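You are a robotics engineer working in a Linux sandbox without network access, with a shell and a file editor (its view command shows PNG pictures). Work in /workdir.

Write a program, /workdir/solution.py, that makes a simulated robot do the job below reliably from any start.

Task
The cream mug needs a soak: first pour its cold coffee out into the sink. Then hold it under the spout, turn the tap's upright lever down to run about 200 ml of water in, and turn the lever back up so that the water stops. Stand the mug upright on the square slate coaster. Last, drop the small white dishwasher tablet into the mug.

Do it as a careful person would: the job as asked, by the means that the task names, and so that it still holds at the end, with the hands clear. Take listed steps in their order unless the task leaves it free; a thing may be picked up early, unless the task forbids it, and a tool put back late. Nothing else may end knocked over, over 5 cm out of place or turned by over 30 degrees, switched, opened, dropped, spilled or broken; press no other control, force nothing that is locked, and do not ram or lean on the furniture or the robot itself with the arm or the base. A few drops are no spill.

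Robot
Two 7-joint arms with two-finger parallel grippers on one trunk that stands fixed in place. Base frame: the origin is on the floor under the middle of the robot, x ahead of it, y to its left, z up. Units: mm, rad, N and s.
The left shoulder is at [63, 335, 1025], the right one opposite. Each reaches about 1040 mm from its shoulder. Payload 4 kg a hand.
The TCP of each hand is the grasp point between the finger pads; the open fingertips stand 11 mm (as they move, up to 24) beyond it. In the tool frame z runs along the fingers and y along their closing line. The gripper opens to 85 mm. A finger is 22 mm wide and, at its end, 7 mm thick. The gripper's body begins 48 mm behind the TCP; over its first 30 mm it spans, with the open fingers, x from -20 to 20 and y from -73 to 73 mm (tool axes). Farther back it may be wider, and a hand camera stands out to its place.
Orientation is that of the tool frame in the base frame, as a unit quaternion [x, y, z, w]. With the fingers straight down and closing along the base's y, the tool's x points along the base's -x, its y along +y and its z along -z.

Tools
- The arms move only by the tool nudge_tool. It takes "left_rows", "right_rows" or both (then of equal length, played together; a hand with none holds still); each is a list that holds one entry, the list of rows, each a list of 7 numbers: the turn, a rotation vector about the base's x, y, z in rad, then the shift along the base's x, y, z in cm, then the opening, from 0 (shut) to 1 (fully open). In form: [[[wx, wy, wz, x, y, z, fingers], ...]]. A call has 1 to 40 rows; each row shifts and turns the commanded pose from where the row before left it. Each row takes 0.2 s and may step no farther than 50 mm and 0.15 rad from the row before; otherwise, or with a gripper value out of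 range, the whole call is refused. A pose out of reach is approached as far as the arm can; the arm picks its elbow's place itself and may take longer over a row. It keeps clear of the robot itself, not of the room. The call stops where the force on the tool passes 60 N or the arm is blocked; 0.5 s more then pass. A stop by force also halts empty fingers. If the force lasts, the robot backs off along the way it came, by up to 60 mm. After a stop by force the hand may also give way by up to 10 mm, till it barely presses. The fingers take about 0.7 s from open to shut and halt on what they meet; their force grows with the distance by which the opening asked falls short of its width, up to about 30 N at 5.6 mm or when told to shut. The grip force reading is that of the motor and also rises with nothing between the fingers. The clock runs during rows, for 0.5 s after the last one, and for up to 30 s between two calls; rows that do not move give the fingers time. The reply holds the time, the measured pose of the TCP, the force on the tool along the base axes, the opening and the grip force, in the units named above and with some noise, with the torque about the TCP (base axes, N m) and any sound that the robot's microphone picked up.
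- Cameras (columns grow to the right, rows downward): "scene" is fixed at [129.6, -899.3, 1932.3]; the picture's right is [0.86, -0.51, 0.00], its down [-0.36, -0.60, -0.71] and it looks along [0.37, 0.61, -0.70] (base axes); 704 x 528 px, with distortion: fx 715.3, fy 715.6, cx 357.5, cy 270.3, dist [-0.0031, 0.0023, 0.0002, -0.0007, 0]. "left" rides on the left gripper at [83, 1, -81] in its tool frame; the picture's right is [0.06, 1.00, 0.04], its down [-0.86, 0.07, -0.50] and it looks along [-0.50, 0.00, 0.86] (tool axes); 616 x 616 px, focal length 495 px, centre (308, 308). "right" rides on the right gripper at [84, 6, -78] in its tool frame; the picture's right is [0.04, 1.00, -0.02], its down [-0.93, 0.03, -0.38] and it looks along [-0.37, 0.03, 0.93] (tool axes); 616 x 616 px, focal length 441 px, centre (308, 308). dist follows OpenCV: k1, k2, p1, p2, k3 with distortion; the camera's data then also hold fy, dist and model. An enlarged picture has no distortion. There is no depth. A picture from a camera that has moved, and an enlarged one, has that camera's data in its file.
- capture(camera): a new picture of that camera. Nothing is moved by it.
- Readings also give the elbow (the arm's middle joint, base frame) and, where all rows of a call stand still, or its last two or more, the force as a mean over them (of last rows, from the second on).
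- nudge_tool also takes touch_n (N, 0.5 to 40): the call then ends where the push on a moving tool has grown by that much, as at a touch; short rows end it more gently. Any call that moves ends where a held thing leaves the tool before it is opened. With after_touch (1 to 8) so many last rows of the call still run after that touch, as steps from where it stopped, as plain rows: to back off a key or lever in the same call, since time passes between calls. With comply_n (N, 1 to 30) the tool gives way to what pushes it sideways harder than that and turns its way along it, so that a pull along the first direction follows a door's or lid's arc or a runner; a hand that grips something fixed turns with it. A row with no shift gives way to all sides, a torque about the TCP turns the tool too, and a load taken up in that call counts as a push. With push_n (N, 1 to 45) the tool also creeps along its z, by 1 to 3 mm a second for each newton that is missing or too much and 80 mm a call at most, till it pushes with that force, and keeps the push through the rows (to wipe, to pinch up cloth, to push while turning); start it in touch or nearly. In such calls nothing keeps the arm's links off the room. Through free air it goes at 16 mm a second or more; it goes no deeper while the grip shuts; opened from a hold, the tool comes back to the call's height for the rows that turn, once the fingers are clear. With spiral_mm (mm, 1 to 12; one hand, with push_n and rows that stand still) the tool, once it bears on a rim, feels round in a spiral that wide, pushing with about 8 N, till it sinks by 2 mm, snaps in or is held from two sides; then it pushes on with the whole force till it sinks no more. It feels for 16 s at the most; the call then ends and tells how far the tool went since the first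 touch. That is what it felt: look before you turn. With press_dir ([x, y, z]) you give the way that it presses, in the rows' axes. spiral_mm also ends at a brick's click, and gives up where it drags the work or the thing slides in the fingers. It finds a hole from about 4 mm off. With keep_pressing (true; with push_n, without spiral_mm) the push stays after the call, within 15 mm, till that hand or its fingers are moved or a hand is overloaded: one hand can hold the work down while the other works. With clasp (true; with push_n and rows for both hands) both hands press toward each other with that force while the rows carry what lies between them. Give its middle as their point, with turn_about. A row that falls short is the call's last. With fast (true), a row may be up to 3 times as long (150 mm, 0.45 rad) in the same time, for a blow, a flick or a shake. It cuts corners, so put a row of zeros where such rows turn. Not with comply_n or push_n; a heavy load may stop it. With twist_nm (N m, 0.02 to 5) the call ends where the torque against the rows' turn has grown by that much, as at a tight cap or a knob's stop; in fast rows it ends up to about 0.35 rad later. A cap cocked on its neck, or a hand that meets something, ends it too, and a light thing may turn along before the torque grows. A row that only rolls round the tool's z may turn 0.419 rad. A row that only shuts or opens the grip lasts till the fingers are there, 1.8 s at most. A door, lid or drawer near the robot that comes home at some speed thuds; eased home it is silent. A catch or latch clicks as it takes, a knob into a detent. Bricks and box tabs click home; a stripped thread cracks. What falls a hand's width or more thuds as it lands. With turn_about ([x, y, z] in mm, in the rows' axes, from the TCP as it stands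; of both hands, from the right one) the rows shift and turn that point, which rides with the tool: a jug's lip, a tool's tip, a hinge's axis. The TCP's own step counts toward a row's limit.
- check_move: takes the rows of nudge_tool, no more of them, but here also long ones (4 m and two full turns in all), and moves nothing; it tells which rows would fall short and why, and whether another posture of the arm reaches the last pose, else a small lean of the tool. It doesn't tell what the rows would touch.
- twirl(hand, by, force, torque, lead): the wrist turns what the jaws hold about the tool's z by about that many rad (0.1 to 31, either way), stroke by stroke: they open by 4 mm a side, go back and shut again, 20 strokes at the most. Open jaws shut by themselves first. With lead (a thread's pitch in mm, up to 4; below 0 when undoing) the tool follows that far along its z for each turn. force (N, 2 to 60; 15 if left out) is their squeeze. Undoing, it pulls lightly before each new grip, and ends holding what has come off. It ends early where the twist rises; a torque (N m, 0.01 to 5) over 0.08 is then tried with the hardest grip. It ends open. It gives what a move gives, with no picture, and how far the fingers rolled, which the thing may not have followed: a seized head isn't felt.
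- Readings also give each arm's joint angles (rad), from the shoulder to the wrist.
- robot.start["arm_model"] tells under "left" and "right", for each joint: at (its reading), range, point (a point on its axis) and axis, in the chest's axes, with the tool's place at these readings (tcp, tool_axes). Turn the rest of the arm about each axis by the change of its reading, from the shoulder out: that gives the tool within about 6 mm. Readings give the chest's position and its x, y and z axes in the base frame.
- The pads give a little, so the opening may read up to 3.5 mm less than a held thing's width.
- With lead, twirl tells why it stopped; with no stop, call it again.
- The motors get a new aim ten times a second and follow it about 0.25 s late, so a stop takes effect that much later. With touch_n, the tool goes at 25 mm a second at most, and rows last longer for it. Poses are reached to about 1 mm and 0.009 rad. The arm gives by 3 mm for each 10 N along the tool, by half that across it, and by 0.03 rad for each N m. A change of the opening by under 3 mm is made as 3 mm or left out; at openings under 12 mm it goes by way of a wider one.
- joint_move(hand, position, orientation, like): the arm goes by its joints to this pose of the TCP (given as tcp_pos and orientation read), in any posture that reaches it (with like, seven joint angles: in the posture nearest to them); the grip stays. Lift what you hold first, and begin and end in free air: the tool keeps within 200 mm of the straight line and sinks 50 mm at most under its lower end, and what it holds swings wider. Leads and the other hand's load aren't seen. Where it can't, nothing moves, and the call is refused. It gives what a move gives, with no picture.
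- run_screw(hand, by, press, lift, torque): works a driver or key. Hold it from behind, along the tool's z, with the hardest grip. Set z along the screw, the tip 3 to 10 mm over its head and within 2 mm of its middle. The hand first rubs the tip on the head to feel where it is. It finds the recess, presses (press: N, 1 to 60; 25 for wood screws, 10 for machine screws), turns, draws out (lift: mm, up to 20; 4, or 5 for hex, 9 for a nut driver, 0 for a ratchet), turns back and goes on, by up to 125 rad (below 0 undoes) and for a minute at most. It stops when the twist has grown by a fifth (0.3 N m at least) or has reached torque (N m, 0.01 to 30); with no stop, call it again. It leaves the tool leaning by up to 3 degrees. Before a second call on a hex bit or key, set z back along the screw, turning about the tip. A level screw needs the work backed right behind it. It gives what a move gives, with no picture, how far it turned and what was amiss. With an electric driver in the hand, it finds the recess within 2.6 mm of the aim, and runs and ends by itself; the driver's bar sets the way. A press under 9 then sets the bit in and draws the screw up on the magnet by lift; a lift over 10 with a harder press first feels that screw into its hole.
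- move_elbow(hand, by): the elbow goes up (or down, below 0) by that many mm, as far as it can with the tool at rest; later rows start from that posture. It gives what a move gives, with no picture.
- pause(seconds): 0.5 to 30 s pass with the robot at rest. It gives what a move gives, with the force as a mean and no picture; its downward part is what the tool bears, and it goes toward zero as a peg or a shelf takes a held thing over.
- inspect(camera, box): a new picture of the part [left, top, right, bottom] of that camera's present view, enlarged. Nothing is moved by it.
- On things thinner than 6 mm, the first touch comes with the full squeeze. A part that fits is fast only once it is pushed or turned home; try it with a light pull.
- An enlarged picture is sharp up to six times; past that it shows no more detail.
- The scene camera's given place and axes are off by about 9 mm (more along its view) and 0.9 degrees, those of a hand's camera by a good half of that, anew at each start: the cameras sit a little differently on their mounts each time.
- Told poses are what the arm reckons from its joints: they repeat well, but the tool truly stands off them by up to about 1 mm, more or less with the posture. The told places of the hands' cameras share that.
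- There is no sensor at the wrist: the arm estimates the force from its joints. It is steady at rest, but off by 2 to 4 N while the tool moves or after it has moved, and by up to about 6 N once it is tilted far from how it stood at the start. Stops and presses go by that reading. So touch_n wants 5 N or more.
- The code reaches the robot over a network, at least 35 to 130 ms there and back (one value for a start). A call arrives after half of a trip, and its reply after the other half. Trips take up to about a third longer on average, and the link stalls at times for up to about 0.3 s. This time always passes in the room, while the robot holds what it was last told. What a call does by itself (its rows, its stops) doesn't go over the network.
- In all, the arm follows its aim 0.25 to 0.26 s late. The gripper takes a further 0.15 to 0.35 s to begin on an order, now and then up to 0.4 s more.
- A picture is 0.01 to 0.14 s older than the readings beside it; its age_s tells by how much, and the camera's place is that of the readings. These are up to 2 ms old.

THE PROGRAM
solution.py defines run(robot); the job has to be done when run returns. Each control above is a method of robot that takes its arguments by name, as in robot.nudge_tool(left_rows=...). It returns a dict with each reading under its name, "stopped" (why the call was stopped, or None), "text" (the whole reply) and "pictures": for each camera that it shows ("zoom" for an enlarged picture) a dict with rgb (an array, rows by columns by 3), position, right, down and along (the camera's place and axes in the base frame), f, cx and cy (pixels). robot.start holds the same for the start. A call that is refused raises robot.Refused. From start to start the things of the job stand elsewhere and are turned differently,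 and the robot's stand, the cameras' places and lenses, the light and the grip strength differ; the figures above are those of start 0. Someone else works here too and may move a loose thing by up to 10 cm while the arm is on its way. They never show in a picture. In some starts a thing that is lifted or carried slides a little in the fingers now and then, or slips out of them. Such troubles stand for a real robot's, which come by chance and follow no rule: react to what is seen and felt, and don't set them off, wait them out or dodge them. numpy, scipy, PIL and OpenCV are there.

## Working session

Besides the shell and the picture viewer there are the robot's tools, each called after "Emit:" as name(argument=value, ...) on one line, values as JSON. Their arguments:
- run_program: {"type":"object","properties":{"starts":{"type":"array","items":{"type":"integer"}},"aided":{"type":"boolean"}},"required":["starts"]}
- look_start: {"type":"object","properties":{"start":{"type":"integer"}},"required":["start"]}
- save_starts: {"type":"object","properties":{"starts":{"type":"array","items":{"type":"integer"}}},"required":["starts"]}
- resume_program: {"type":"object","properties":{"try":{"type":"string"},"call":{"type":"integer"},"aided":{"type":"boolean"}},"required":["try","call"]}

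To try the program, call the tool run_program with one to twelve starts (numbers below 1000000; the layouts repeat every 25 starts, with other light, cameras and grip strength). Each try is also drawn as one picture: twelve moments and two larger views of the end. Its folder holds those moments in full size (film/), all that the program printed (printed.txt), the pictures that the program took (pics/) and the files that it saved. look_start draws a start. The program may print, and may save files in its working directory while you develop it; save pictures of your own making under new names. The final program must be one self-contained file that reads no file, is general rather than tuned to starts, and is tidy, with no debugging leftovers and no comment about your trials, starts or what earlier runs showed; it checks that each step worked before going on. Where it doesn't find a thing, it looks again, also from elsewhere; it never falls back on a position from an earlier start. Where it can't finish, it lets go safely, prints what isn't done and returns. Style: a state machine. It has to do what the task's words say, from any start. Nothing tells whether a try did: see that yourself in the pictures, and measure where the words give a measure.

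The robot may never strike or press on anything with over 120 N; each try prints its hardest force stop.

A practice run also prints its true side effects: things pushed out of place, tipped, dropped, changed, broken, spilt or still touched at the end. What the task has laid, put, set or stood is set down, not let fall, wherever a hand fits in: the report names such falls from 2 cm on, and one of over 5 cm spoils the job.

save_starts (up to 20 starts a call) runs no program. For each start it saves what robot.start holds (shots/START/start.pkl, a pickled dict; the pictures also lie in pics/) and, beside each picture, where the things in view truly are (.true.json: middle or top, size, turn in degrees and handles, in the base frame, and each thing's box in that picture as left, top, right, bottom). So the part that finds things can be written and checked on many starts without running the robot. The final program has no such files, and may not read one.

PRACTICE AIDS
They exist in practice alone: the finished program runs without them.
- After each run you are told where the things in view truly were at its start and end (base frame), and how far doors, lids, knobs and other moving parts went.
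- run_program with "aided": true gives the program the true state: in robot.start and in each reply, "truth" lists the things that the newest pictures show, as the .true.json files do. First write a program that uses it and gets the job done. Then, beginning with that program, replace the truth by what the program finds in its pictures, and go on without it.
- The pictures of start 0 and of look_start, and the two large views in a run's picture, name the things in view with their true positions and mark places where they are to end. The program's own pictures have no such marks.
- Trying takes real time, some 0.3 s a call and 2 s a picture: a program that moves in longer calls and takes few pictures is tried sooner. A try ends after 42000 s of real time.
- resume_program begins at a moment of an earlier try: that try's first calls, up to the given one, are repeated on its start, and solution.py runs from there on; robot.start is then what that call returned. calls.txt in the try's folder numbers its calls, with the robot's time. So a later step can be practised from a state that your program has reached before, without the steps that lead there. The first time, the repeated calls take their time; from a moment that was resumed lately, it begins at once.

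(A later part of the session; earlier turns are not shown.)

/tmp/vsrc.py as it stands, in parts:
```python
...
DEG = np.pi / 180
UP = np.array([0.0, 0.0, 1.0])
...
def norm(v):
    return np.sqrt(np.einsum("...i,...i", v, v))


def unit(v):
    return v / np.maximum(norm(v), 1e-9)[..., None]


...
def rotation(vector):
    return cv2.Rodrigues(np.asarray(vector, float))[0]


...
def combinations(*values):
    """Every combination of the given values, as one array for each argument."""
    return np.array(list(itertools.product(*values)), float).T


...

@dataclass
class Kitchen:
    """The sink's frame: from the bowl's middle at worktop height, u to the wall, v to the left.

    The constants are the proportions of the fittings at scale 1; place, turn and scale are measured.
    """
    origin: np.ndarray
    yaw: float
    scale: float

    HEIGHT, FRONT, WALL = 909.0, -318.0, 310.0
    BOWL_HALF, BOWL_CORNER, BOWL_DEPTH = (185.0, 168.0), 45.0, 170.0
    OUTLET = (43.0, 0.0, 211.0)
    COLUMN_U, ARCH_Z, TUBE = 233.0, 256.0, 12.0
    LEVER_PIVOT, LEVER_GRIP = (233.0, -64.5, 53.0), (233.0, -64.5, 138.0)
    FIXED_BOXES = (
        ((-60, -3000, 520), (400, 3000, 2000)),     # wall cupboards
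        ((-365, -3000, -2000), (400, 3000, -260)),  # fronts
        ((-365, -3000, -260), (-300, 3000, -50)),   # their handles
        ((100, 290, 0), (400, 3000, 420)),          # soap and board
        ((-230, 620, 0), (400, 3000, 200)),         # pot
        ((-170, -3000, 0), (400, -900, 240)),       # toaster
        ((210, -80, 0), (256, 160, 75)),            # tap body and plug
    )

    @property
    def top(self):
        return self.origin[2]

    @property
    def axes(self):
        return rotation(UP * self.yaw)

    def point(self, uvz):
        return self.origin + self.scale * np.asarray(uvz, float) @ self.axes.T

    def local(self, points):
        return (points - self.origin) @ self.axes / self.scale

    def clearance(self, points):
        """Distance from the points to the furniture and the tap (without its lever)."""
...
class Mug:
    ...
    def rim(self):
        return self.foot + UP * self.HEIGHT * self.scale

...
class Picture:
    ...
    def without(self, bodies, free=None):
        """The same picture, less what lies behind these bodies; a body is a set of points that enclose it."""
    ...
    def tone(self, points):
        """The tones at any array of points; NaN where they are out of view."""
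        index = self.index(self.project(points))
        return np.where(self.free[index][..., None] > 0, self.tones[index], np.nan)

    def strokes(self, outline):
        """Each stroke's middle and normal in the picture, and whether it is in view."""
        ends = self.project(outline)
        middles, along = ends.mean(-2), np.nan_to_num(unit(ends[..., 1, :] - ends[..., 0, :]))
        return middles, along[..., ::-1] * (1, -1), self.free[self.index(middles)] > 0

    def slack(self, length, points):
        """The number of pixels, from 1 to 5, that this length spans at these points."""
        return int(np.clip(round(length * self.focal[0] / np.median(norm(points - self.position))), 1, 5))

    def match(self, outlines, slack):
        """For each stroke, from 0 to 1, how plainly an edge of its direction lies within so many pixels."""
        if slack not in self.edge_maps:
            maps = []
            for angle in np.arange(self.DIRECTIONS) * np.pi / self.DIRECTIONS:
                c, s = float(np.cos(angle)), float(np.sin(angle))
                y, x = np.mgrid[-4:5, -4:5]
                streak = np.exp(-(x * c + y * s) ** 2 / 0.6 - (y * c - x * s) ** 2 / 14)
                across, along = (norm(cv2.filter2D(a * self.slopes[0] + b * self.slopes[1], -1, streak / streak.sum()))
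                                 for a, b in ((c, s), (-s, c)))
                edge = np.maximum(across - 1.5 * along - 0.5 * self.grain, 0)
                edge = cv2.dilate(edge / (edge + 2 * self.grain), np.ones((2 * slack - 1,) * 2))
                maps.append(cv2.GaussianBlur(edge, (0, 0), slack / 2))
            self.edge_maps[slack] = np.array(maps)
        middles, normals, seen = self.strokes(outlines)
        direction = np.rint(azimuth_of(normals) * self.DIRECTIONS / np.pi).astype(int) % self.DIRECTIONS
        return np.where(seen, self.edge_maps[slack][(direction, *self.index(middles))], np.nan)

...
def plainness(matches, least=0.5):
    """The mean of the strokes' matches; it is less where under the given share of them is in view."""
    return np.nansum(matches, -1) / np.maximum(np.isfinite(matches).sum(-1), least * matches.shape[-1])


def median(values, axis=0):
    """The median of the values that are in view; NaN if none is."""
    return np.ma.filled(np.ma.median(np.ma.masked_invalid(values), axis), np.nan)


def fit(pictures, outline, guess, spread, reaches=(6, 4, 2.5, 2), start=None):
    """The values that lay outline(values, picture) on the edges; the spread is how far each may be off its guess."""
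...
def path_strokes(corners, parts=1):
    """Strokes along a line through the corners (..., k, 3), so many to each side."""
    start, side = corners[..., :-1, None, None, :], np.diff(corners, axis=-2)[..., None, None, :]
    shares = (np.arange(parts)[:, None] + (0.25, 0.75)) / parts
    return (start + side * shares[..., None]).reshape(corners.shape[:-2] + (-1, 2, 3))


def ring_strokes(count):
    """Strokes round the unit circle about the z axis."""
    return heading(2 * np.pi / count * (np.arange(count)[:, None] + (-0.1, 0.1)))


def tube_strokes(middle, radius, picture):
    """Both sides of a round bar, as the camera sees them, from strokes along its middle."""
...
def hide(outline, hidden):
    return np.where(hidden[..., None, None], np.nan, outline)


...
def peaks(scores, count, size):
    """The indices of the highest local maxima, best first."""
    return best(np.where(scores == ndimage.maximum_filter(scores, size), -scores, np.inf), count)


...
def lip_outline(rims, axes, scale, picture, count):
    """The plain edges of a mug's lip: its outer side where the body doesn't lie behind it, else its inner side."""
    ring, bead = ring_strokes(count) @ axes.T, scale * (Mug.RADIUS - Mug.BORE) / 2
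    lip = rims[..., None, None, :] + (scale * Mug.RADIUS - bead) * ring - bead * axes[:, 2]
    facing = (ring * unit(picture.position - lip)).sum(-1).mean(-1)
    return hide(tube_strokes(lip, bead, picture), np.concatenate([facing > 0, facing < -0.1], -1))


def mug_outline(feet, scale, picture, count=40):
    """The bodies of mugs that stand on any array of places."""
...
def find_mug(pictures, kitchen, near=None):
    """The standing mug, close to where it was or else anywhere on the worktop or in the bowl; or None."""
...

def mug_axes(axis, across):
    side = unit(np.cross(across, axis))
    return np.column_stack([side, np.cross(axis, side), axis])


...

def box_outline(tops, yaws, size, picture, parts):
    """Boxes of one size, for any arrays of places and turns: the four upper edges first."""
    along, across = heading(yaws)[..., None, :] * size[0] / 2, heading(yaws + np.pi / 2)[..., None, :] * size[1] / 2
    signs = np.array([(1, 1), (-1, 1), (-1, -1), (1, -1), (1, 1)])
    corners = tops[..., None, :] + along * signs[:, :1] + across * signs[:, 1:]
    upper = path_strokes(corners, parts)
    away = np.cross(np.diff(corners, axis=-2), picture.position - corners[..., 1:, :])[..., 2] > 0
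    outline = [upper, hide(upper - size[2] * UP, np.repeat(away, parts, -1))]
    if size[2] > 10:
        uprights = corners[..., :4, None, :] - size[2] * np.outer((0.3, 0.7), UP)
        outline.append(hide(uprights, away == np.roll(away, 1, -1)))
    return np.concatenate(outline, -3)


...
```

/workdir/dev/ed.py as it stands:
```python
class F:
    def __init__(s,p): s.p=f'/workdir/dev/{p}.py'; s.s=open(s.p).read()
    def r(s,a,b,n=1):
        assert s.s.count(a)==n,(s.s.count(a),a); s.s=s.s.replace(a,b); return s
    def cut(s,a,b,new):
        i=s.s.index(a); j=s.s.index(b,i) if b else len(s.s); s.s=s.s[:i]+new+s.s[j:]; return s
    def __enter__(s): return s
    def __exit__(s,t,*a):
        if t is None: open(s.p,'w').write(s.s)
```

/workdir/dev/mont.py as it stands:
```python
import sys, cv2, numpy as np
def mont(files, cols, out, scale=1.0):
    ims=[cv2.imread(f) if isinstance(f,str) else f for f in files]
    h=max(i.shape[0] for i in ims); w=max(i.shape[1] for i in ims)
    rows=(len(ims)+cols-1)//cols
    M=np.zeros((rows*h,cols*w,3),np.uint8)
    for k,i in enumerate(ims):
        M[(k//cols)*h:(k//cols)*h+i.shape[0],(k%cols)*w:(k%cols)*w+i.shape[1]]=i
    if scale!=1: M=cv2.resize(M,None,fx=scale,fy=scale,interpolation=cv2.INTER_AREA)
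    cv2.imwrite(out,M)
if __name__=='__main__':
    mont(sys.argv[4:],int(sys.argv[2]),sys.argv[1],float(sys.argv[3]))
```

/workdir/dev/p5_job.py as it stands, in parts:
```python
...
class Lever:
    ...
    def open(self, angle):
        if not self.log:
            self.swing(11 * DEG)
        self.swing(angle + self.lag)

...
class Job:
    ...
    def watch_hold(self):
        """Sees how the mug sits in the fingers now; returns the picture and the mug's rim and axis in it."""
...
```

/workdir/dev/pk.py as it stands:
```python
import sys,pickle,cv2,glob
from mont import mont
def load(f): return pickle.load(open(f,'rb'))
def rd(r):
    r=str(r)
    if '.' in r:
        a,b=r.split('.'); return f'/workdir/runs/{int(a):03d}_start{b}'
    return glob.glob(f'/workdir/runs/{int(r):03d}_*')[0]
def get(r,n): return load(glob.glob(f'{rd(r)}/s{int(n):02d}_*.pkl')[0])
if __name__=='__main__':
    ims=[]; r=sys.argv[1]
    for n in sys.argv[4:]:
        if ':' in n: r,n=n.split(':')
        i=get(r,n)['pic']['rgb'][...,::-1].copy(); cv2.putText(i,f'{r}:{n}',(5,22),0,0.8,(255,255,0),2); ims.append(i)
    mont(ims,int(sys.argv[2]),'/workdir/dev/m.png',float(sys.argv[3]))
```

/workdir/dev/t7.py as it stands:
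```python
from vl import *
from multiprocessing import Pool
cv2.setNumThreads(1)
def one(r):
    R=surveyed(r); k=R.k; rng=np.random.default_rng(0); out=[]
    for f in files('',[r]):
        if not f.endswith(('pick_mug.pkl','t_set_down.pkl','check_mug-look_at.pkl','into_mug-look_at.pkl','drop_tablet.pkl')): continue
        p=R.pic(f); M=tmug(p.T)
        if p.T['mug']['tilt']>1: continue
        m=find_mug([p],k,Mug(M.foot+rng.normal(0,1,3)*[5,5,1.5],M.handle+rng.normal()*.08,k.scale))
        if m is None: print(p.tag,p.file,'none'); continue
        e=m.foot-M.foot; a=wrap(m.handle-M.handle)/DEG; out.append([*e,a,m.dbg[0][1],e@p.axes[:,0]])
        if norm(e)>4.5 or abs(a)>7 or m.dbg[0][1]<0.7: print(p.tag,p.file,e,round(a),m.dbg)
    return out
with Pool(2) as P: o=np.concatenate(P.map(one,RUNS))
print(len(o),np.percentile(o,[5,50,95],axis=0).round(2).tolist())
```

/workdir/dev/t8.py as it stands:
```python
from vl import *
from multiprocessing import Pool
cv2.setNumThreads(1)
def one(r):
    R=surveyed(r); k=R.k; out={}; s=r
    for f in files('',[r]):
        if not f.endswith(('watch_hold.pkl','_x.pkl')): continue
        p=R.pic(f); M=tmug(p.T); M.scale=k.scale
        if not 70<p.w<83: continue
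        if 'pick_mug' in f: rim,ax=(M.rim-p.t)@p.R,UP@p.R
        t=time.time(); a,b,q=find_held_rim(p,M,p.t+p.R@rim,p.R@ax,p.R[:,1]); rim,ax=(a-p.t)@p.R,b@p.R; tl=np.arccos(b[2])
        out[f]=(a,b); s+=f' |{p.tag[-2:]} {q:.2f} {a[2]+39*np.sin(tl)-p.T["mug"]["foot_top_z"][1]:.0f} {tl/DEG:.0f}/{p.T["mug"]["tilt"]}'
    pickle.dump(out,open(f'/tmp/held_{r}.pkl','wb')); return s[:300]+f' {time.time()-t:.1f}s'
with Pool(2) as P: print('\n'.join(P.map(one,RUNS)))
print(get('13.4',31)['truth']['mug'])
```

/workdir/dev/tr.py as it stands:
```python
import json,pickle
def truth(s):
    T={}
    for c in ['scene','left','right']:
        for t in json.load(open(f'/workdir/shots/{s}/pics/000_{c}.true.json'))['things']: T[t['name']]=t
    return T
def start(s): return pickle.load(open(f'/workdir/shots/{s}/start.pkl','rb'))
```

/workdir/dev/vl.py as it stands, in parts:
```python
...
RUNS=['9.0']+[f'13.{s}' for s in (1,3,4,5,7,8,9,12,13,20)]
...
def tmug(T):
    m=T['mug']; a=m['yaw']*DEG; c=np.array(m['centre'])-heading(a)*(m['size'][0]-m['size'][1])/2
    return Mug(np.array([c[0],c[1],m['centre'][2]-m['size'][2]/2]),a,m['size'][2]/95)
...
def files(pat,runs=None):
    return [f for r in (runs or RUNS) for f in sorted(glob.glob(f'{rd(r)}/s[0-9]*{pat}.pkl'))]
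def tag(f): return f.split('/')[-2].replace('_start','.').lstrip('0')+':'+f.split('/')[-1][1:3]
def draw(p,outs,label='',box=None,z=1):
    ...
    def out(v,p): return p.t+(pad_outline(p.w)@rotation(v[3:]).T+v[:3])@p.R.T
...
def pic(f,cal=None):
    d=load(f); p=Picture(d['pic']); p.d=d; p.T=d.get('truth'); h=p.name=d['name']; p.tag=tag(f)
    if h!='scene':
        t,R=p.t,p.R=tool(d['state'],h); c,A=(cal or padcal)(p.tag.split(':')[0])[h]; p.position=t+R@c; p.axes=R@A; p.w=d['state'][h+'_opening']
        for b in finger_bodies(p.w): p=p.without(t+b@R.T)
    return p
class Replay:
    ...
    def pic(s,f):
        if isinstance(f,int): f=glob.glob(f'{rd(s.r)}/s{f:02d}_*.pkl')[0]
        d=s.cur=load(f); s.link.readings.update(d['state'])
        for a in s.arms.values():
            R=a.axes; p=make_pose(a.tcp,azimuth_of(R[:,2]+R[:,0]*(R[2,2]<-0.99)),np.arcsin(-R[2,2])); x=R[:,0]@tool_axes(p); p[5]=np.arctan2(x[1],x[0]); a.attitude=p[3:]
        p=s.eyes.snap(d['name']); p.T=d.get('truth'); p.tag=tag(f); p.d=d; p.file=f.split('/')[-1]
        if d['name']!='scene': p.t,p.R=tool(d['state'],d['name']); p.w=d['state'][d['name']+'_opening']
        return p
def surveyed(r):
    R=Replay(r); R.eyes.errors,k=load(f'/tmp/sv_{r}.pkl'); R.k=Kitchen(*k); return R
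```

View /workdir/dev/m.png

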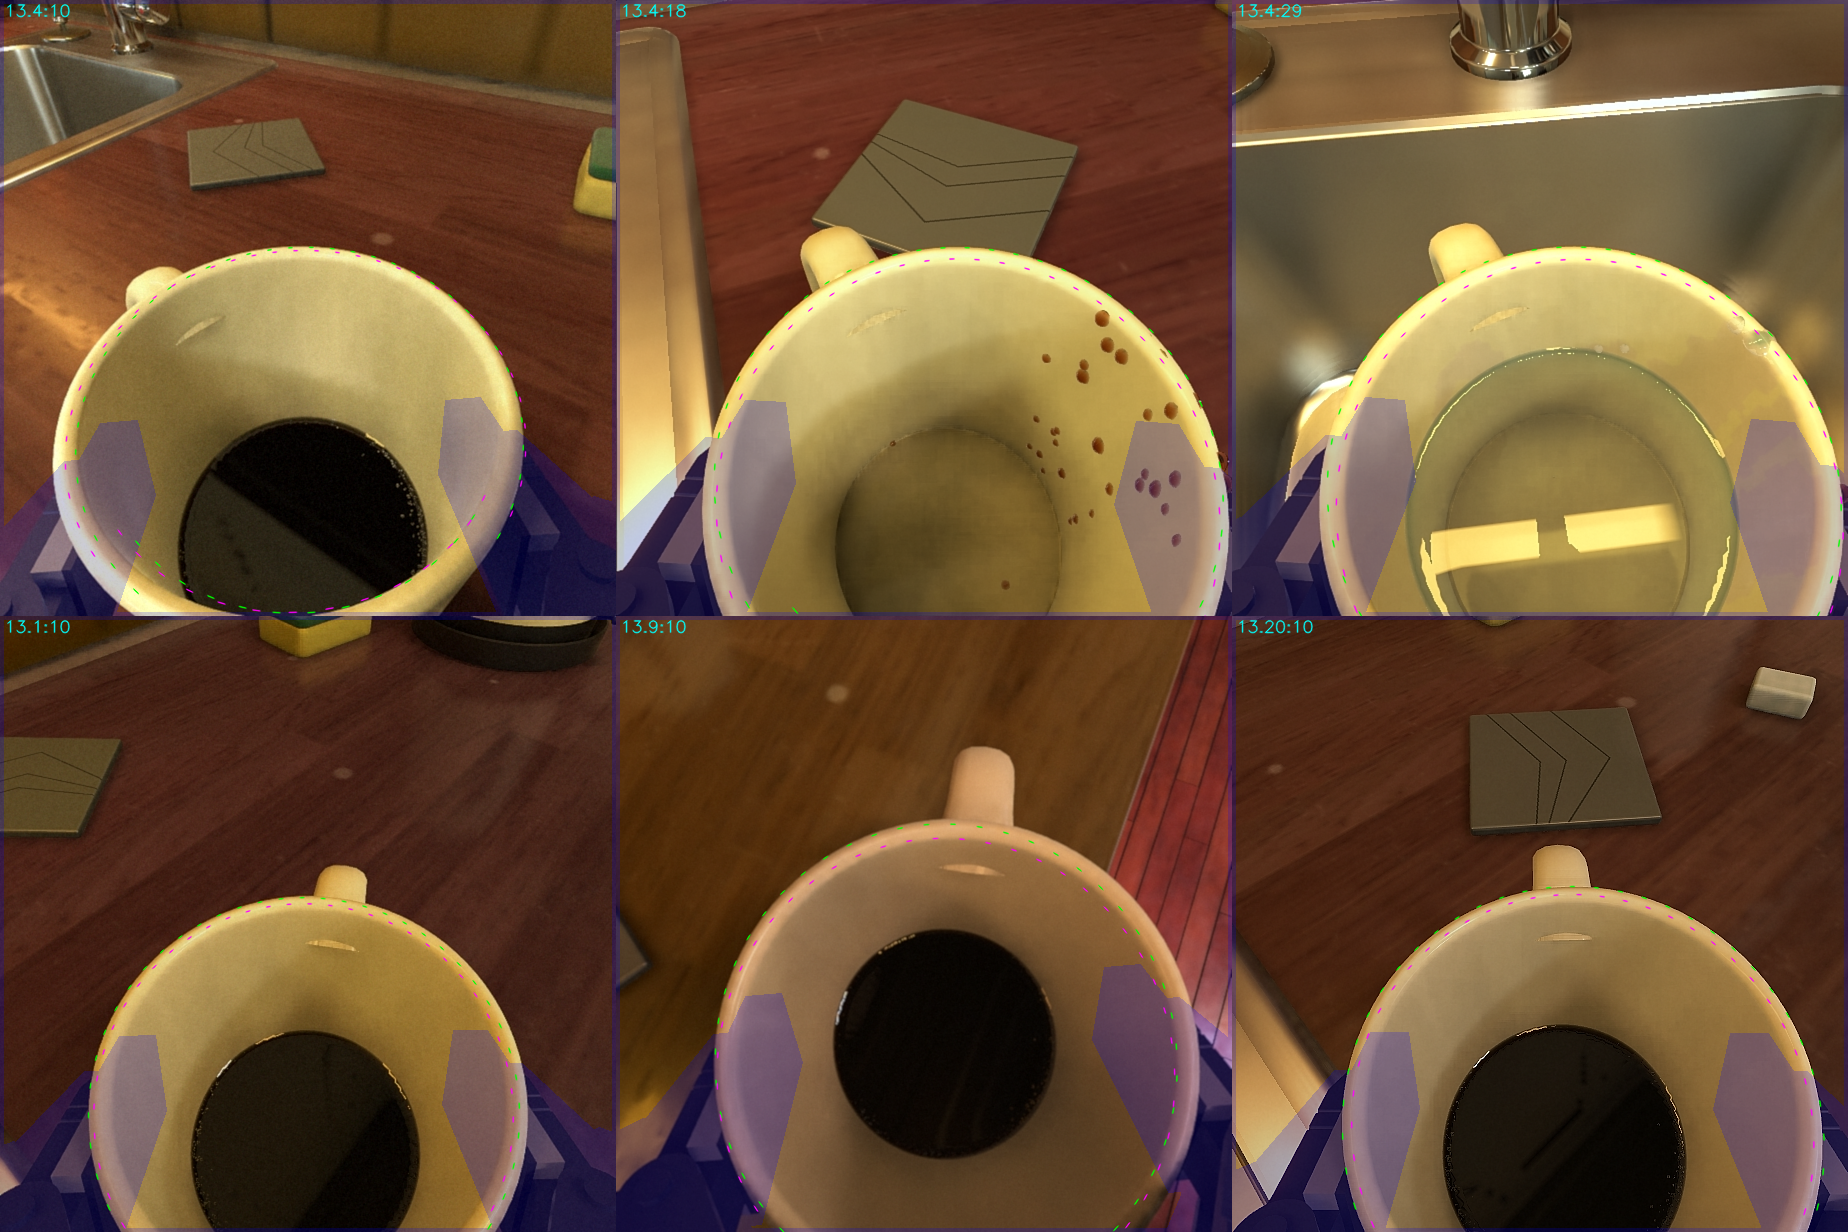

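```bash
cd /workdir/dev && cat > v2.py <<'E'
from vl import *
from multiprocessing import Pool
cv2.setNumThreads(1)
def lip(rim,scale,p,Ro,bead,count=96):
    ring=ring_strokes(count); b=bead*scale
    l=rim+(scale*Ro-b)*ring-b*UP
    facing=(ring*unit(p.position-l)).sum(-1).mean(-1)
    return hide(tube_strokes(l,b,p),np.concatenate([facing>0,facing<0.15],-1))
def one(r):
    R=surveyed(r); k=R.k; fs=files('',[r]); out=[]
    for i,f in enumerate(fs):
        if not f.endswith('pick_mug-watch_hold.pkl'): continue
        ps=[R.pic(g) for g in fs[i-2:i+1]]; M=tmug(ps[1].T); M2=tmug(ps[2].T)
        ps[2]=ps[2].without([],ps[2].whole)
        def o(v,p):
            foot=M.foot+[v[0],v[1],0]+(p is ps[2])*(v[5]*p.R[:,1])
            L=lip(foot+UP*k.scale*v[2],k.scale,p,v[3],v[4])
            if p is ps[2]: return L
            axis=foot+k.scale*path_strokes(np.outer((10,80),UP),16)
            return np.concatenate([L,tube_strokes(axis,v[6]*k.scale,p)])
        v=fit(ps,o,[0,0,95,40.3,2.2,0,39],[2,2,3,2,1.5,2,2],(8,5,3,3,2))
        out.append(v); print(ps[2].tag,np.round(np.arcsin(-ps[2].R[2,2])/DEG),' '.join(f'{x:.2f}' for x in v),[round(float(plainness(p.match(o(v,p),2),0.2)),2) for p in ps], round(k.scale/M.scale,3))
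    return out
with Pool(2) as P: o=np.concatenate(P.map(one,RUNS))
print(np.percentile(o,[25,50,75],axis=0).round(2).tolist())
E
python3 v2.py
```

```text
9.0:10 30.0 1.15 -1.08 94.54 40.42 2.19 -0.07 39.18 [0.84, 0.84, 0.85] 1.007
9.0:43 20.0 0.84 -1.33 94.36 40.34 2.03 0.41 39.27 [0.84, 0.85, 0.84] 1.007
13.1:10 30.0 -0.00 -0.91 96.41 40.18 2.28 -0.43 39.07 [0.87, 0.86, 0.86] 1.005
13.1:35 20.0 -0.34 -1.26 98.18 39.51 1.94 -0.12 38.59 [0.87, 0.9, 0.85] 1.005
13.8:10 75.0 -0.08 -0.12 96.43 39.68 2.08 0.31 39.00 [0.66, 0.61, 0.66] 1.001
13.8:16 30.0 -0.35 -1.29 95.13 40.22 2.29 -1.28 39.04 [0.8, 0.8, 0.83] 1.001
13.8:41 30.0 0.23 -1.57 96.59 39.87 1.90 -1.14 38.66 [0.86, 0.85, 0.88] 1.001
13.9:10 45.0 0.63 -1.72 97.12 39.98 2.54 -1.87 39.18 [0.87, 0.83, 0.63] 0.999
13.9:41 60.0 1.66 -0.61 96.88 39.82 1.88 -1.75 39.66 [0.78, 0.56, 0.69] 0.999
13.20:10 30.0 -0.23 -1.08 95.92 40.04 2.06 -1.47 39.04 [0.91, 0.91, 0.91] 1.001
13.20:35 30.0 1.61 -0.37 95.12 40.13 1.90 0.09 39.25 [0.9, 0.89, 0.9] 1.001
13.20:42 30.0 0.84 0.18 95.89 40.13 2.20 -0.39 38.98 [0.9, 0.89, 0.92] 1.001
13.3:10 30.0 -0.01 -1.17 95.20 40.25 2.35 -0.92 39.07 [0.9, 0.91, 0.91] 1.002
13.4:10 20.0 0.10 2.22 94.69 40.04 1.99 2.52 39.20 [0.81, 0.82, 0.84] 1.002
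13.4:18 30.0 1.81 0.07 95.95 40.26 1.94 0.01 39.33 [0.9, 0.91, 0.9] 1.002
13.4:41 20.0 1.29 -0.36 94.81 40.27 2.08 0.43 39.39 [0.83, 0.85, 0.84] 1.002
13.5:10 45.0 1.96 1.17 94.69 40.38 1.94 1.19 39.74 [0.89, 0.91, 0.9] 1.006
13.5:27 60.0 0.33 0.58 95.53 39.49 2.45 1.26 39.28 [0.85, 0.62, 0.71] 1.006
13.7:10 10.0 1.23 -0.48 95.64 40.43 1.69 -0.63 39.71 [0.8, 0.83, 0.85] 0.997
13.7:18 60.0 -0.23 -0.35 97.32 39.92 1.71 -0.29 39.41 [0.87, 0.66, 0.83] 0.997
13.7:34 45.0 -0.48 1.14 96.51 39.77 1.90 1.53 38.72 [0.76, 0.72, 0.71] 0.997
13.12:10 45.0 0.39 -0.92 96.17 40.22 2.28 0.17 39.22 [0.88, 0.79, 0.85] 1.002
13.12:26 45.0 0.76 0.19 96.95 39.63 2.09 -0.30 38.54 [0.81, 0.72, 0.68] 1.002
13.13:10 20.0 -0.52 0.46 96.82 39.03 1.34 1.34 38.96 [0.74, 0.78, 0.69] 1.002
13.13:20 30.0 1.09 1.73 95.84 39.86 1.82 1.68 39.06 [0.9, 0.89, 0.9] 1.002
[[-0.08, -1.08, 95.13, 39.82, 1.9, -0.63, 39.0], [0.39, -0.37, 95.92, 40.04, 2.03, -0.07, 39.18], [1.15, 0.19, 96.59, 40.25, 2.2, 0.43, 39.28]]
```

```bash
cd /workdir/dev && cat > e1.py <<'E'
from ed import *
with F('p1_base') as f:
    f.r("    RADIUS, BORE, HEIGHT, FLOOR = 39.0, 35.0, 95.0, 6.0\n","    RADIUS, BORE, HEIGHT, FLOOR = 39.0, 35.0, 95.0, 6.0\n    LIP, BEAD = 38.15, 2.1      # the lip is a ring of this radius and half thickness\n")
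with F('p3_vision') as f:
    f.r("scale * (Mug.RADIUS - Mug.BORE) / 2\n","scale * Mug.BEAD\n")
    f.r("(scale * Mug.RADIUS - bead) * ring","scale * Mug.LIP * ring")
    f.r("facing < -0.1]","facing < 0.1]")
E
python3 e1.py; cat > v3.py <<'E'
from vl import *
from multiprocessing import Pool
cv2.setNumThreads(1)
def inner(foot,scale,p,r,z,count=96):
    ring=foot+scale*(r*ring_strokes(count)+z*UP); m=ring.mean(1); rim=foot+UP*scale*93
    at=m+(p.position-m)*((rim[2]-m[:,2])/(p.position[2]-m[:,2]))[:,None]
    return hide(ring,norm(at-rim)>35*scale)
def one(r):
    R=surveyed(r); k=R.k; fs=files('',[r]); out=[]; ims=[]
    for i,f in enumerate(fs):
        if not f.endswith('pick_mug-watch_hold.pkl'): continue
        ps=[R.pic(g) for g in fs[i-2:i+1]]; M=tmug(ps[1].T)
        ps[2]=ps[2].without([],ps[2].whole)
        def ft(v,p): return M.foot+v[:3]+(p is ps[2])*(v[3]*p.R[:,1])
        def o(v,p):
            return lip_outline(ft(v,p)+95*k.scale*UP,np.eye(3),k.scale,p,96) if p is ps[2] else mug_outline(ft(v,p),k.scale,p,80)
        v=fit(ps,o,[0,0,0,0],[2,2,2,2],(8,5,3,3,2))
        zs=np.arange(2,85,1.); sc=np.array([sum(np.nansum(p.match(inner(ft(v,p),k.scale,p,35,z),3)-0.3) for p in ps[1:]) for z in zs])
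        s=ps[2].tag+f' {v}'
        outs=[]
        for j, in peaks(sc,2,7):
            w=fit(ps,lambda w,p: inner(ft(v,p),k.scale,p,*w),[35,zs[j]],[1.5,3],(5,3,2,2))
            q=plainness(ps[2].match(inner(ft(v,ps[2]),k.scale,ps[2],*w),2),0.2)
            s+=f' | {sc[j]:.0f} {q:.2f} r {w[0]:.2f} z {w[1]:.1f}'; outs.append(inner(ft(v,ps[2]),k.scale,ps[2],*w))
        print(s); ims.append(draw(ps[2],[o(v,ps[2])]+outs,ps[2].tag))
    return ims
with Pool(2) as P: ims=sum(P.map(one,RUNS),[])
pickle.dump(ims,open('/tmp/ims.pkl','wb'))
E
python3 v3.py
```

```text
9.0:10 [ 1.1 -1.1 -0.2 -0.1] | 79 0.88 r 34.24 z 28.2 | -34 0.05 r 34.97 z 79.9
9.0:43 [ 0.7 -1.2 -0.4  0.4] | 46 0.71 r 35.22 z 66.8 | -4 0.29 r 33.75 z 24.5
13.1:10 [ 0.4 -1.4  0.9 -0.4] | 63 0.86 r 34.65 z 27.3 | -25 0.06 r 34.55 z 50.2
13.1:35 [ 1.3 -0.   1.5 -0.2] | 45 0.69 r 33.98 z 62.8 | 0 0.23 r 34.88 z 19.5
13.5:10 [1.8 1.2 0.2 1.1] | 103 0.92 r 34.88 z 25.3 | -34 0.04 r 35.22 z 82.2
13.5:27 [ 0.   1.  -1.4  0.9] | 90 0.68 r 35.20 z 56.0 | 54 0.53 r 34.64 z 17.5
13.7:10 [-0.4 -0.7  1.2 -1. ] | 24 0.88 r 34.49 z 28.2 | -2 0.16 r 34.88 z 10.7
13.7:18 [-0.3 -0.4  1.7 -0.3] | 74 0.63 r 33.81 z 7.0 | -35 0.04 r 35.07 z 82.5
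13.7:34 [ 0.3  1.5 -0.5  2.3] | 75 0.76 r 34.62 z 54.9 | 31 0.44 r 34.15 z 18.6
13.20:10 [ 0.1 -1.5  0.4 -1.3] | 69 0.92 r 34.87 z 26.9 | -17 0.11 r 34.66 z 43.5
13.20:35 [ 1.6 -0.4  0.   0.1] | 63 0.80 r 35.42 z 62.5 | 12 0.43 r 34.70 z 20.7
13.20:42 [ 1.4  0.5  0.2 -0.1] | 62 0.81 r 34.55 z 64.1 | 3 0.34 r 34.13 z 23.9
13.3:10 [ 0.2 -1.4  0.1 -0.9] | 84 0.93 r 34.69 z 26.6 | -31 0.06 r 35.05 z 79.7
13.4:10 [ 0.3  2.4 -0.6  2.5] | 44 0.86 r 34.58 z 27.5 | -23 0.03 r 34.93 z 47.9
13.4:18 [1.7 0.1 1.  0. ] | 35 0.62 r 34.84 z 3.0 | -7 0.17 r 34.66 z 39.1
13.4:41 [ 1.3 -0.4 -0.1  0.4] | 39 0.66 r 35.18 z 60.1 | 4 0.28 r 34.84 z 19.8
13.8:10 [-0.5 -0.1 -0.6 -0. ] | 77 0.83 r 34.42 z 28.4 | -11 0.05 r 33.44 z 52.6
13.8:16 [-0.3 -1.6 -0.  -1.3] | 67 0.88 r 34.63 z 26.6 | -33 0.02 r 34.97 z 79.6
13.8:41 [ 0.8 -1.8  0.8 -1.2] | 46 0.69 r 34.78 z 59.5 | 1 0.33 r 33.47 z 23.3
13.9:10 [ 1.1 -2.7  1.3 -2.8] | 95 0.85 r 34.65 z 25.2 | -36 0.04 r 34.96 z 82.2
13.9:41 [ 1.7 -0.6  0.8 -1.9] | 78 0.63 r 35.38 z 75.9 | 39 0.47 r 34.48 z 24.2
13.12:10 [ 0.5 -1.2  0.9  0. ] | 82 0.87 r 34.66 z 27.2 | -29 0.07 r 35.38 z 78.8
13.12:26 [ 1.6 -0.4  0.9 -0.5] | 60 0.69 r 35.21 z 55.6 | 19 0.40 r 34.49 z 17.7
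13.13:10 [0.3 1.7 0.2 1.5] | 40 0.87 r 34.49 z 27.6 | -18 0.06 r 34.86 z 48.3
13.13:20 [1.5 1.9 0.2 1.7] | 36 0.68 r 34.64 z 4.4 | -5 0.20 r 34.77 z 25.9
```

```bash
cd /workdir/dev && python3 t8.py; python3 t7.py
```

```text
9.0 |10 0.87 2 2/0 |11 0.85 1 2/1 |12 0.84 -3 1/3 |13 0.84 -3 2/3 |16 0.85 -3 1/3 |17 0.85 -3 1/3 |18 0.85 -3 1/3 |19 0.85 -3 1/3 |21 0.85 -3 1/3 |22 0.83 -3 2/3 |23 0.83 -3 1/3 |26 0.84 -3 1/3 |27 0.84 -3 1/3 |29 0.84 -3 1/3 |30 0.81 -5 7/8 |31 0.83 -5 7/8 |34 0.85 -6 7/8 |35 0.84 -6 7/8 |37 0.84 - 1.2s
13.1 |10 0.83 2 2/0 |11 0.84 2 2/1 |12 0.66 -2 3/3 |13 0.66 -2 3/3 |16 0.62 -2 3/3 |17 0.59 -1 3/3 |18 0.60 -2 4/3 |19 0.60 -2 3/3 |20 0.60 -2 4/3 |21 0.60 -1 4/3 |22 0.59 -1 3/3 |23 0.62 -1 5/3 |25 0.63 -1 5/3 |26 0.62 -1 5/3 |28 0.66 1 6/2 |29 0.65 2 5/0 |31 0.65 2 5/0 |35 0.91 1 0/0 |36 0.90 1 1/ 1.3s
13.3 |10 0.92 2 1/0 |11 0.92 2 1/1 |12 0.92 2 1/0 |13 0.92 2 1/0 |16 0.85 -2 1/1 |17 0.90 1 3/1 |18 0.90 1 3/1 |19 0.89 1 2/1 |20 0.88 1 2/1 |21 0.90 1 3/1 |22 0.89 1 3/1 |24 0.93 1 2/1 |27 0.93 1 3/2 |28 0.90 0 2/2 |29 0.90 1 3/2 |30 0.90 1 3/2 |31 0.89 1 3/2 |32 0.89 1 3/2 |33 0.89 1 3/2 |35 0.91  1.3s
13.4 |10 0.75 -0 2/0 |11 0.75 -1 2/1 |12 0.83 -1 2/2 |13 0.83 -1 3/2 |14 0.86 -1 2/1 |18 0.78 2 0/0 |19 0.77 0 0/1 |22 0.77 2 2/0 |23 0.74 2 2/0 |24 0.77 2 1/0 |25 0.69 3 2/0 |26 0.72 3 2/0 |27 0.68 3 2/0 |28 0.72 3 2/0 |29 0.79 3 4/0 |31 0.80 3 5/0 |32 0.77 3 4/0 |34 0.80 1 2/1 |41 0.84 1 1/0 |42 0 1.2s
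13.5 |10 0.72 -3 0/0 |11 0.81 -2 0/0 |12 0.86 -27 35/35 |13 0.83 -2 1/0 |14 0.83 -3 1/0 |15 0.89 -1 0/0 |27 0.76 1 1/0 |28 0.76 0 1/1 |30 0.76 1 1/0 1.1s
13.7 |10 0.80 1 1/0 |11 0.88 0 1/1 |12 0.86 1 1/0 |13 0.85 0 1/0 |14 0.79 1 1/0 |18 0.76 3 2/0 |19 0.77 3 3/1 |20 0.74 3 3/0 |34 0.73 1 2/0 |35 0.76 2 1/1 |37 0.83 1 1/1 1.3s
13.8 |10 0.34 -3 3/0 |11 0.34 -4 4/0 |12 0.36 1 1/0 |16 0.76 1 2/0 |17 0.76 2 2/0 |18 0.76 1 2/0 |19 0.76 1 2/0 |22 0.76 3 3/0 |23 0.72 2 3/0 |24 0.72 2 3/0 |25 0.72 2 3/0 |26 0.73 2 3/0 |27 0.73 2 3/0 |28 0.72 3 3/0 |29 0.75 2 2/0 |31 0.76 2 3/0 |32 0.76 2 3/0 |34 0.77 1 2/1 |41 0.62 -1 2/0 |42 0.6 1.1s
13.9 |10 0.64 -2 0/0 |11 0.77 -2 6/9 |12 0.79 -3 6/8 |13 0.83 -1 6/8 |14 0.82 -0 7/8 |41 0.76 3 2/0 |42 0.74 3 2/1 |44 0.74 3 2/0 1.3s
13.12 |10 0.75 1 1/0 |11 0.73 1 1/0 |12 0.74 3 3/0 |13 0.75 3 3/0 |14 0.68 2 2/0 |26 0.63 1 1/0 |27 0.70 3 3/0 |29 0.75 3 3/0 1.2s
13.13 |10 0.80 0 1/0 |11 0.85 0 0/1 |12 0.87 -0 0/0 |13 0.87 -0 1/0 |14 0.85 1 1/0 |15 0.85 1 1/0 |16 0.86 0 0/0 |20 0.91 0 1/0 |21 0.79 1 2/0 1.2s
13.20 |10 0.80 2 1/0 |11 0.80 1 1/0 |12 0.78 2 1/1 |13 0.78 1 1/1 |16 0.79 1 1/0 |17 0.73 1 1/0 |18 0.74 1 1/0 |19 0.75 1 1/0 |20 0.77 1 1/0 |21 0.74 1 1/0 |22 0.73 1 1/0 |23 0.79 1 1/0 |25 0.79 1 1/0 |26 0.79 1 1/0 |28 0.78 1 1/1 |35 0.80 2 2/0 |36 0.77 6 7/0 |38 0.77 2 6/0 |42 0.85 3 3/0 |43 0.87  1.1s
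{'name': 'mug', 'centre': [823.0, 100.0, 882.0], 'size': [113.0, 76.0, 93.0], 'yaw': 21.0, 'tilt': 0, 'foot_top_z': [835.0, 929.0], 'handles': [[872.0, 118.0, 889.0]]}
13.4:48 s48_right_drop_tablet.pkl [ 0.7 -1.  -1. ] 0 [(8, 0.58)]
13.7:41 s41_left_drop_tablet.pkl [ 0.8 -0.1  1.9] -2 [(10, 0.6)]
13.7:42 s42_scene_drop_tablet.pkl [0.8 3.5 2.5] 1 [(15, 0.66)]
13.12:15 s15_right_set_down.pkl [ 1.9 -0.5  0.5] 0 [(13, 0.66)]
9.0:53 s53_scene_drop_tablet.pkl [ 5.   0.8 -1.5] -1 [(21, 0.79), (-3, 0.37)]
13.1:46 s46_right_drop_tablet.pkl [ 0.1 -0.7 -0.6] 0 [(9, 0.54), (0, 0.06)]
13.8:09 s09_right_pick_mug.pkl [-3.2  2.5 -5.8] 2 [(17, 0.75)]
13.8:13 s13_right_set_down.pkl [ 1.1 -4.2 -6.6] -2 [(16, 0.73)]
13.9:45 s45_left_check_mug-look_at.pkl [-0.1 -2.4  3.9] -2 [(24, 0.87)]
13.9:48 s48_right_drop_tablet.pkl [ 0.3 -0.5 -0.5] 1 [(7, 0.38)]
13.9:49 s49_scene_drop_tablet.pkl [3.7 2.2 1.2] 1 [(13, 0.68)]
13.20:49 s49_right_drop_tablet.pkl [-3.  -1.8 -2.6] 2 [(10, 0.68)]
13.20:50 s50_scene_drop_tablet.pkl [ 4.4  2.1 -1.3] 2 [(17, 0.73), (-10, 0.23)]
117 [[-0.39, -2.15, -2.1, -2.0, 0.68, -1.12], [1.0, -0.44, -0.35, 0.0, 0.84, 0.35], [2.92, 1.96, 1.69, 3.0, 0.9, 2.61]]
```

```bash
cd /workdir/dev && cat > e1.py <<'E'
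from ed import *
with F('p1_base') as f:
    f.r("39.0, 35.0, 95.0, 6.0\n","39.0, 34.8, 95.0, 5.0\n")
with F('p3_vision') as f:
    f.cut("    def match(self","        middles, normals, seen = self.strokes(outlines)",'''    def edge_map(self, slack):
        """For each direction and pixel, from 0 to 1, how plainly such an edge lies within so many pixels."""
        if not self.edge_maps:
            self.edge_maps[0], (y, x) = [], np.mgrid[-4:5, -4:5]
            for angle in np.arange(self.DIRECTIONS) * np.pi / self.DIRECTIONS:
                c, s = float(np.cos(angle)), float(np.sin(angle))
                streak = np.exp(-(x * c + y * s) ** 2 / 0.6 - (y * c - x * s) ** 2 / 14)
                across, along = (norm(cv2.filter2D(a * self.slopes[0] + b * self.slopes[1], -1, streak / streak.sum()))
                                 for a, b in ((c, s), (-s, c)))
                edge = np.maximum(across - 1.5 * along - 0.5 * self.grain, 0)
                self.edge_maps[0].append(edge / (edge + 2 * self.grain))
        if slack not in self.edge_maps:
            self.edge_maps[slack] = np.array([
                cv2.GaussianBlur(cv2.dilate(edge, np.ones((2 * slack - 1,) * 2)), (0, 0), slack / 2)
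                for edge in self.edge_maps[0]])
        return self.edge_maps[slack]

    def match(self, outlines, slack):
        """How plainly the picture shows each stroke; NaN for those out of view."""
''')
    f.r("self.edge_maps[slack][(direction","self.edge_map(slack)[(direction")
    f.cut("def mug_axes(","def box_outline(",'''@dataclass
class Inside:
    """What a look into the mug shows."""
    rim: np.ndarray
    axis: np.ndarray
    volume: float = None    # in ml; None if neither a liquid's edge nor the floor's is plain
    is_dark: bool = False


def level_outline(rim, axes, scale, heights, picture):
    """The edges of liquids that stand so high over the mug's foot, as far as its mouth shows them."""
    heights, axis = np.asarray(heights)[..., None, None, None], axes[:, 2]
    ring = (Mug.BORE + (heights - 40) / 70) * ring_strokes(48) @ axes.T
    edge = scale * (ring + axis * (heights - Mug.HEIGHT - (heights > Mug.FLOOR + 4) * ring[..., 2:] / axis[2]))
    sight = picture.position - rim - edge
    at_mouth = edge - sight * (edge @ axis / (sight @ axis))[..., None]
    return hide(rim + edge, norm(at_mouth).max(-1) > scale * Mug.BORE)


def look_inside(picture, scale, rim, axis=UP, across=None):
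    """Fits the mug's lip and the edge of what is in it; None if the lip isn't seen.

    A held mug can slide between the pads and tilt about their line, `across`.
    """
    held = across is not None
    picture, across = (picture.without([], picture.whole), across) if held else (picture, picture.axes[:, 0])
    side = unit(np.cross(across, axis))
    axes, spread = np.column_stack([side, np.cross(axis, side), axis]), (3, 1.5, 3, 0.05 if held else 0.002, 3)

    def lip(shifts, tilt):
        return lip_outline(rim + shifts @ axes.T, rotation(tilt * across) @ axes, scale, picture, 48)

    def level(shift, tilt, heights):
        return level_outline(rim + axes @ shift, rotation(tilt * across) @ axes, scale, heights, picture)

    def fit_lip(shift, tilt):
        values = fit([picture], lambda v, _: lip(v[:3], v[3]), (*shift, tilt), spread[:4], (7, 5, 3, 3) if held else (3, 2))
        return plainness(picture.match(lip(values[:3], values[3]), 3), 0.3), values

    plain, values = fit_lip(np.zeros(3), 0.0)
    if held and plain < 0.8:
        shifts, tilts = combinations(np.arange(-24, 25, 1.5), (-1.2, 1.2), np.arange(-48, 10, 2)).T, np.arange(-20, 21, 5) * DEG
        scores = np.array([plainness(picture.match(lip(shifts, tilt)[:, ::2], 5), 0.3) for tilt in tilts])
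        i, j = np.unravel_index(np.argmax(scores - 0.003 * norm(shifts) - 0.2 * np.abs(tilts)[:, None]), scores.shape)
        plain, values = max((plain + 0.02, values), fit_lip(shifts[j], tilts[i]), key=lambda pair: pair[0])
    if plain < 0.4:
        return None

    # Under water the floor's edge shows too, and seems raised: the liquid's edge is the highest plain one.
    heights, tilts = np.arange(Mug.FLOOR - 3, Mug.HEIGHT - 8), values[3] + np.arange(-6 * held, 6 * held + 1) * DEG
    scores = np.array([plainness(picture.match(level(values[:3], tilt, heights), picture.slack(0.7, rim)), 0.3) for tilt in tilts])
    j = max(j for j, in peaks(scores.max(0), 3, 9) if scores[:, j].max() >= 0.8 * scores.max())
    volume = None
    if scores.max() > 0.35:
        values = fit([picture], lambda v, _: np.concatenate([lip(v[:3], v[3]), level(v[:3], *v[3:])]),
                     (*values[:3], tilts[np.argmax(scores[:, j])], heights[j]), spread, (5, 3, 2.5) if held else (2, 2))
        volume = max(values[4] - Mug.FLOOR, 0) * np.pi * Mug.BORE ** 2 * scale ** 3 / 1000
    inside = Inside(rim + axes @ values[:3], rotation(values[3] * across) @ axis, volume)
    if volume:
        edge = level(values[:3], *values[3:]).mean(1)
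        middle = inside.rim + inside.axis * scale * (values[4] - Mug.HEIGHT)
        inside.dark = median(picture.tone(edge + 5 * inside.axis) - picture.tone(0.85 * edge + 0.15 * middle))[0]
        inside.is_dark = inside.dark > 0.7
    inside.dbg = plain, scores.max(), scores[:, j].max(), [lip(values[:3], values[3])] + ([level(values[:3], *values[3:])] if volume is not None else [])
    return inside


''')
E
python3 e1.py; cat > t8.py <<'E'
from vl import *
from multiprocessing import Pool
cv2.setNumThreads(1)
def one(r):
    R=surveyed(r); k=R.k; out={}; s=r; T=[]
    for f in files('',[r]):
        st='into_mug' in f
        if not (st or f.endswith(('watch_hold.pkl','_x.pkl'))): continue
        p=R.pic(f); M=tmug(p.T); M.scale=k.scale; t=time.time()
        if st: m=find_mug([p],k,M); I=look_inside(p,k.scale,m.rim)
        else:
            if not 70<p.w<83: continue
            if 'pick_mug' in f: rim,ax=(M.rim-p.t)@p.R,UP@p.R
            I=look_inside(p,k.scale,p.t+p.R@rim,p.R@ax,p.R[:,1])
        T.append(time.time()-t)
        if I is None: s+=f' |{p.tag[-2:]} None'; continue
        rim,ax=(I.rim-p.t)@p.R,I.axis@p.R; tl=np.arccos(I.axis[2])
        out[p.tag]=draw(p,I.dbg[3],p.tag); s+=f' |{p.tag[-2:]}{"S"*st} {I.dbg[0]*10:.0f},{I.dbg[2]*10:.0f} {tl/DEG:.0f}/{p.T["mug"]["tilt"]} {-1 if I.volume is None else I.volume:.0f}'+(f' d{I.dark:.1f}' if I.volume and I.dark>0.3 else '')
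    pickle.dump(out,open(f'/tmp/held_{r}.pkl','wb')); return s+f' {np.median(T):.1f} {max(T):.1f}s'
with Pool(2) as P: print('\n'.join(P.map(one,RUNS)))
E
python3 t8.py
```

```text
9.0 |10 9,9 0/0 79 d1.1 |11 9,9 1/1 81 d1.1 |12 8,6 3/3 6 |13 8,6 3/3 6 |16 8,7 3/3 0 |17 8,7 3/3 202 |18 8,7 3/3 202 |19 8,7 1/3 256 |21 8,7 1/3 256 |22 8,6 3/3 4 |23 8,6 3/3 5 |26 8,7 3/3 0 |27 8,7 2/3 226 |29 8,7 2/3 226 |30 8,6 8/8 3 |31 8,7 8/8 2 |34 8,6 8/8 7 |35 8,7 7/8 226 |37 8,7 7/8 226 |39 8,7 5/6 226 |43 9,7 0/0 227 |44 9,7 2/2 226 |46 8,7 3/2 223 |48 9,7 0/0 227 0.3 1.0s
13.1 |10 9,9 0/0 78 d1.0 |11 9,9 1/1 78 d1.0 |12 8,5 0/3 0 |13 8,4 4/3 28 |16 7,5 4/3 56 |17 7,5 7/3 24 |18 7,5 10/3 61 |19 7,5 12/3 94 |20 7,4 11/3 125 |21 7,4 10/3 140 |22 7,4 9/3 160 |23 7,7 1/3 188 |25 7,7 2/3 183 |26 8,7 1/3 192 |28 8,6 0/2 198 |29 8,6 2/0 198 |31 8,6 2/0 199 |35 9,8 3/0 190 |36 9,8 1/0 199 |38 9,7 1/0 199 0.9 1.0s
13.3 |10 9,9 0/0 83 d1.1 |11 9,9 0/1 83 d1.1 |12 9,8 0/0 7 |13 9,8 0/0 7 |16 9,8 1/1 5 |17 9,9 1/1 0 |18 9,8 1/1 31 |19 9,8 1/1 63 |20 9,8 2/1 87 |21 9,8 2/1 105 |22 9,8 1/1 120 |24 9,9 2/1 200 |27 9,9 3/2 189 |28 9,8 3/2 224 |29 9,8 3/2 246 |30 9,9 3/2 265 |31 9,8 3/2 273 |32 9,8 2/2 300 |33 9,8 7/2 314 |35 9,6 1/2 87 |38 9,6 1/2 85 |39 9,6 1/2 98 |40 9,6 2/2 94 |41 9,6 3/2 103 |42 9,5 1/2 136 |43 9,6 3/2 108 |44 9,5 2/2 77 |48 9,6 1/2 84 |51 9,6 1/2 84 |52 9,6 1/2 65 |53 9,6 1/2 83 |54 8,6 1/2 98 |55 8,6 2/2 35 |56 8,6 0/2 81 |57 8,5 1/2 97 |58 9,6 0/2 107 |60 9,6 1/2 85 |63 9,6 1/2 84 |64 8,6 1/2 68 |65 8,5 3/2 111 |66 8,5 1/2 59 |67 9,6 1/2 112 |68 8,4 3/2 189 |69 8,5 6/2 111 |70 8,5 1/2 117 |72 9,6 1/2 84 |75 9,7 1/2 86 |76 9,5 1/2 97 |77 9,6 1/2 89 |78 8,6 2/2 36 |79 8,5 1/2 47 |80 8,5 6/2 134 |81 8,5 4/2 117 |82 8,6 2/2 89 |84 9,7 1/2 81 |87 9,7 1/2 79 |88 9,5 0/2 139 |89 8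,6 1/2 85 |90 8,5 1/2 155 |91 8,6 2/2 92 |92 8,5 1/2 94 |93 8,6 1/2 75 |94 8,6 1/2 119 |96 9,6 1/2 77 0.3 1.0s
13.4 |10 9,9 1/0 65 d1.6 |11 9,9 1/1 65 d1.6 |12 8,5 2/2 4 |13 8,5 2/2 4 |14 9,6 1/1 1 |18 9,7 0/0 1 |19 9,7 0/1 0 |22 9,8 0/0 0 |23 9,9 1/0 11 |24 9,8 1/0 40 |25 9,8 0/0 58 |26 9,8 0/0 74 |27 9,8 0/0 96 |28 9,8 0/0 119 |29 9,9 6/0 189 |31 9,9 1/0 199 |32 9,9 6/0 189 |34 9,8 3/1 194 |41 8,7 1/0 199 |42 9,7 1/0 199 |44 9,7 1/0 198 0.3 1.0s
13.5 |10 9,9 1/0 90 d1.0 |11 8,9 0/0 88 d0.9 |12 8,7 34/35 6 |13 9,8 1/0 8 |14 9,8 1/0 12 |15 9,8 0/0 12 |20S 9,7 0/0 150 |24S 9,7 0/0 207 |27 8,8 3/0 208 |28 8,8 2/1 208 |30 8,8 3/0 208 0.3 0.9s
13.7 |10 9,9 0/0 90 d1.0 |11 8,9 1/1 94 d1.0 |12 9,5 1/0 0 |13 9,5 1/0 0 |14 8,5 1/0 0 |18 9,7 0/0 2 |19 9,7 1/1 0 |20 8,7 0/0 0 |31S 8,6 0/0 200 |34 8,8 1/0 182 |35 8,8 1/1 200 |37 9,7 1/1 200 0.7 1.0s
13.8 |10 5,8 1/0 72 d0.9 |11 5,9 1/0 79 d1.0 |12 5,8 2/0 67 d1.1 |16 9,9 0/0 81 d1.4 |17 9,9 0/0 82 d1.4 |18 9,6 0/0 5 |19 8,6 0/0 0 |22 9,7 1/0 0 |23 8,8 0/0 24 |24 8,7 1/0 51 |25 8,7 0/0 74 |26 8,7 0/0 92 |27 8,7 1/0 102 |28 8,7 1/0 145 |29 8,7 2/0 210 |31 9,8 4/0 186 |32 9,8 4/0 185 |34 9,7 1/1 198 |41 9,7 0/0 199 |42 9,7 0/0 199 |44 9,7 0/0 199 d0.3 0.3 1.0s
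13.9 |10 9,9 0/0 87 d1.2 |11 8,9 7/9 94 d1.2 |12 8,7 9/8 10 |13 8,7 9/8 12 |14 8,7 8/8 2 |19S 7,6 0/0 160 |38S 8,6 0/0 286 |41 9,7 2/0 283 |42 8,6 2/1 283 |44 8,7 2/0 282 0.4 1.1s
13.12 |10 9,9 0/0 91 d0.7 |11 9,9 1/0 91 d0.7 |12 9,7 0/0 6 |13 9,7 0/0 6 |14 8,7 0/0 5 |19S 8,5 0/0 156 |23S 8,5 0/0 212 |26 7,8 2/0 201 |27 8,8 1/0 191 |29 9,7 1/0 206 0.4 1.0s
13.13 |10 8,9 1/0 83 d1.0 |11 8,9 0/1 83 d1.0 |12 9,9 0/0 81 d0.7 |13 9,8 0/0 84 d0.7 |14 8,5 3/0 26 |15 8,5 3/0 27 |16 9,5 0/0 2 |20 9,7 0/0 4 |21 9,8 1/0 10 0.4 1.0s
13.20 |10 9,9 0/0 80 d1.0 |11 9,9 0/0 81 d1.0 |12 9,7 1/1 6 |13 9,7 1/1 6 |16 9,8 1/0 0 |17 9,8 1/0 20 |18 9,8 1/0 44 |19 9,8 1/0 70 |20 9,8 1/0 82 |21 9,8 1/0 104 |22 9,8 2/0 129 |23 9,9 6/0 197 |25 9,9 6/0 199 |26 9,9 2/0 208 |28 9,8 1/1 207 |35 9,9 5/0 202 |36 9,8 3/0 207 |38 9,8 2/0 207 |42 9,8 4/0 199 |43 9,8 0/1 207 |45 9,8 1/1 209 0.3 0.4s
```

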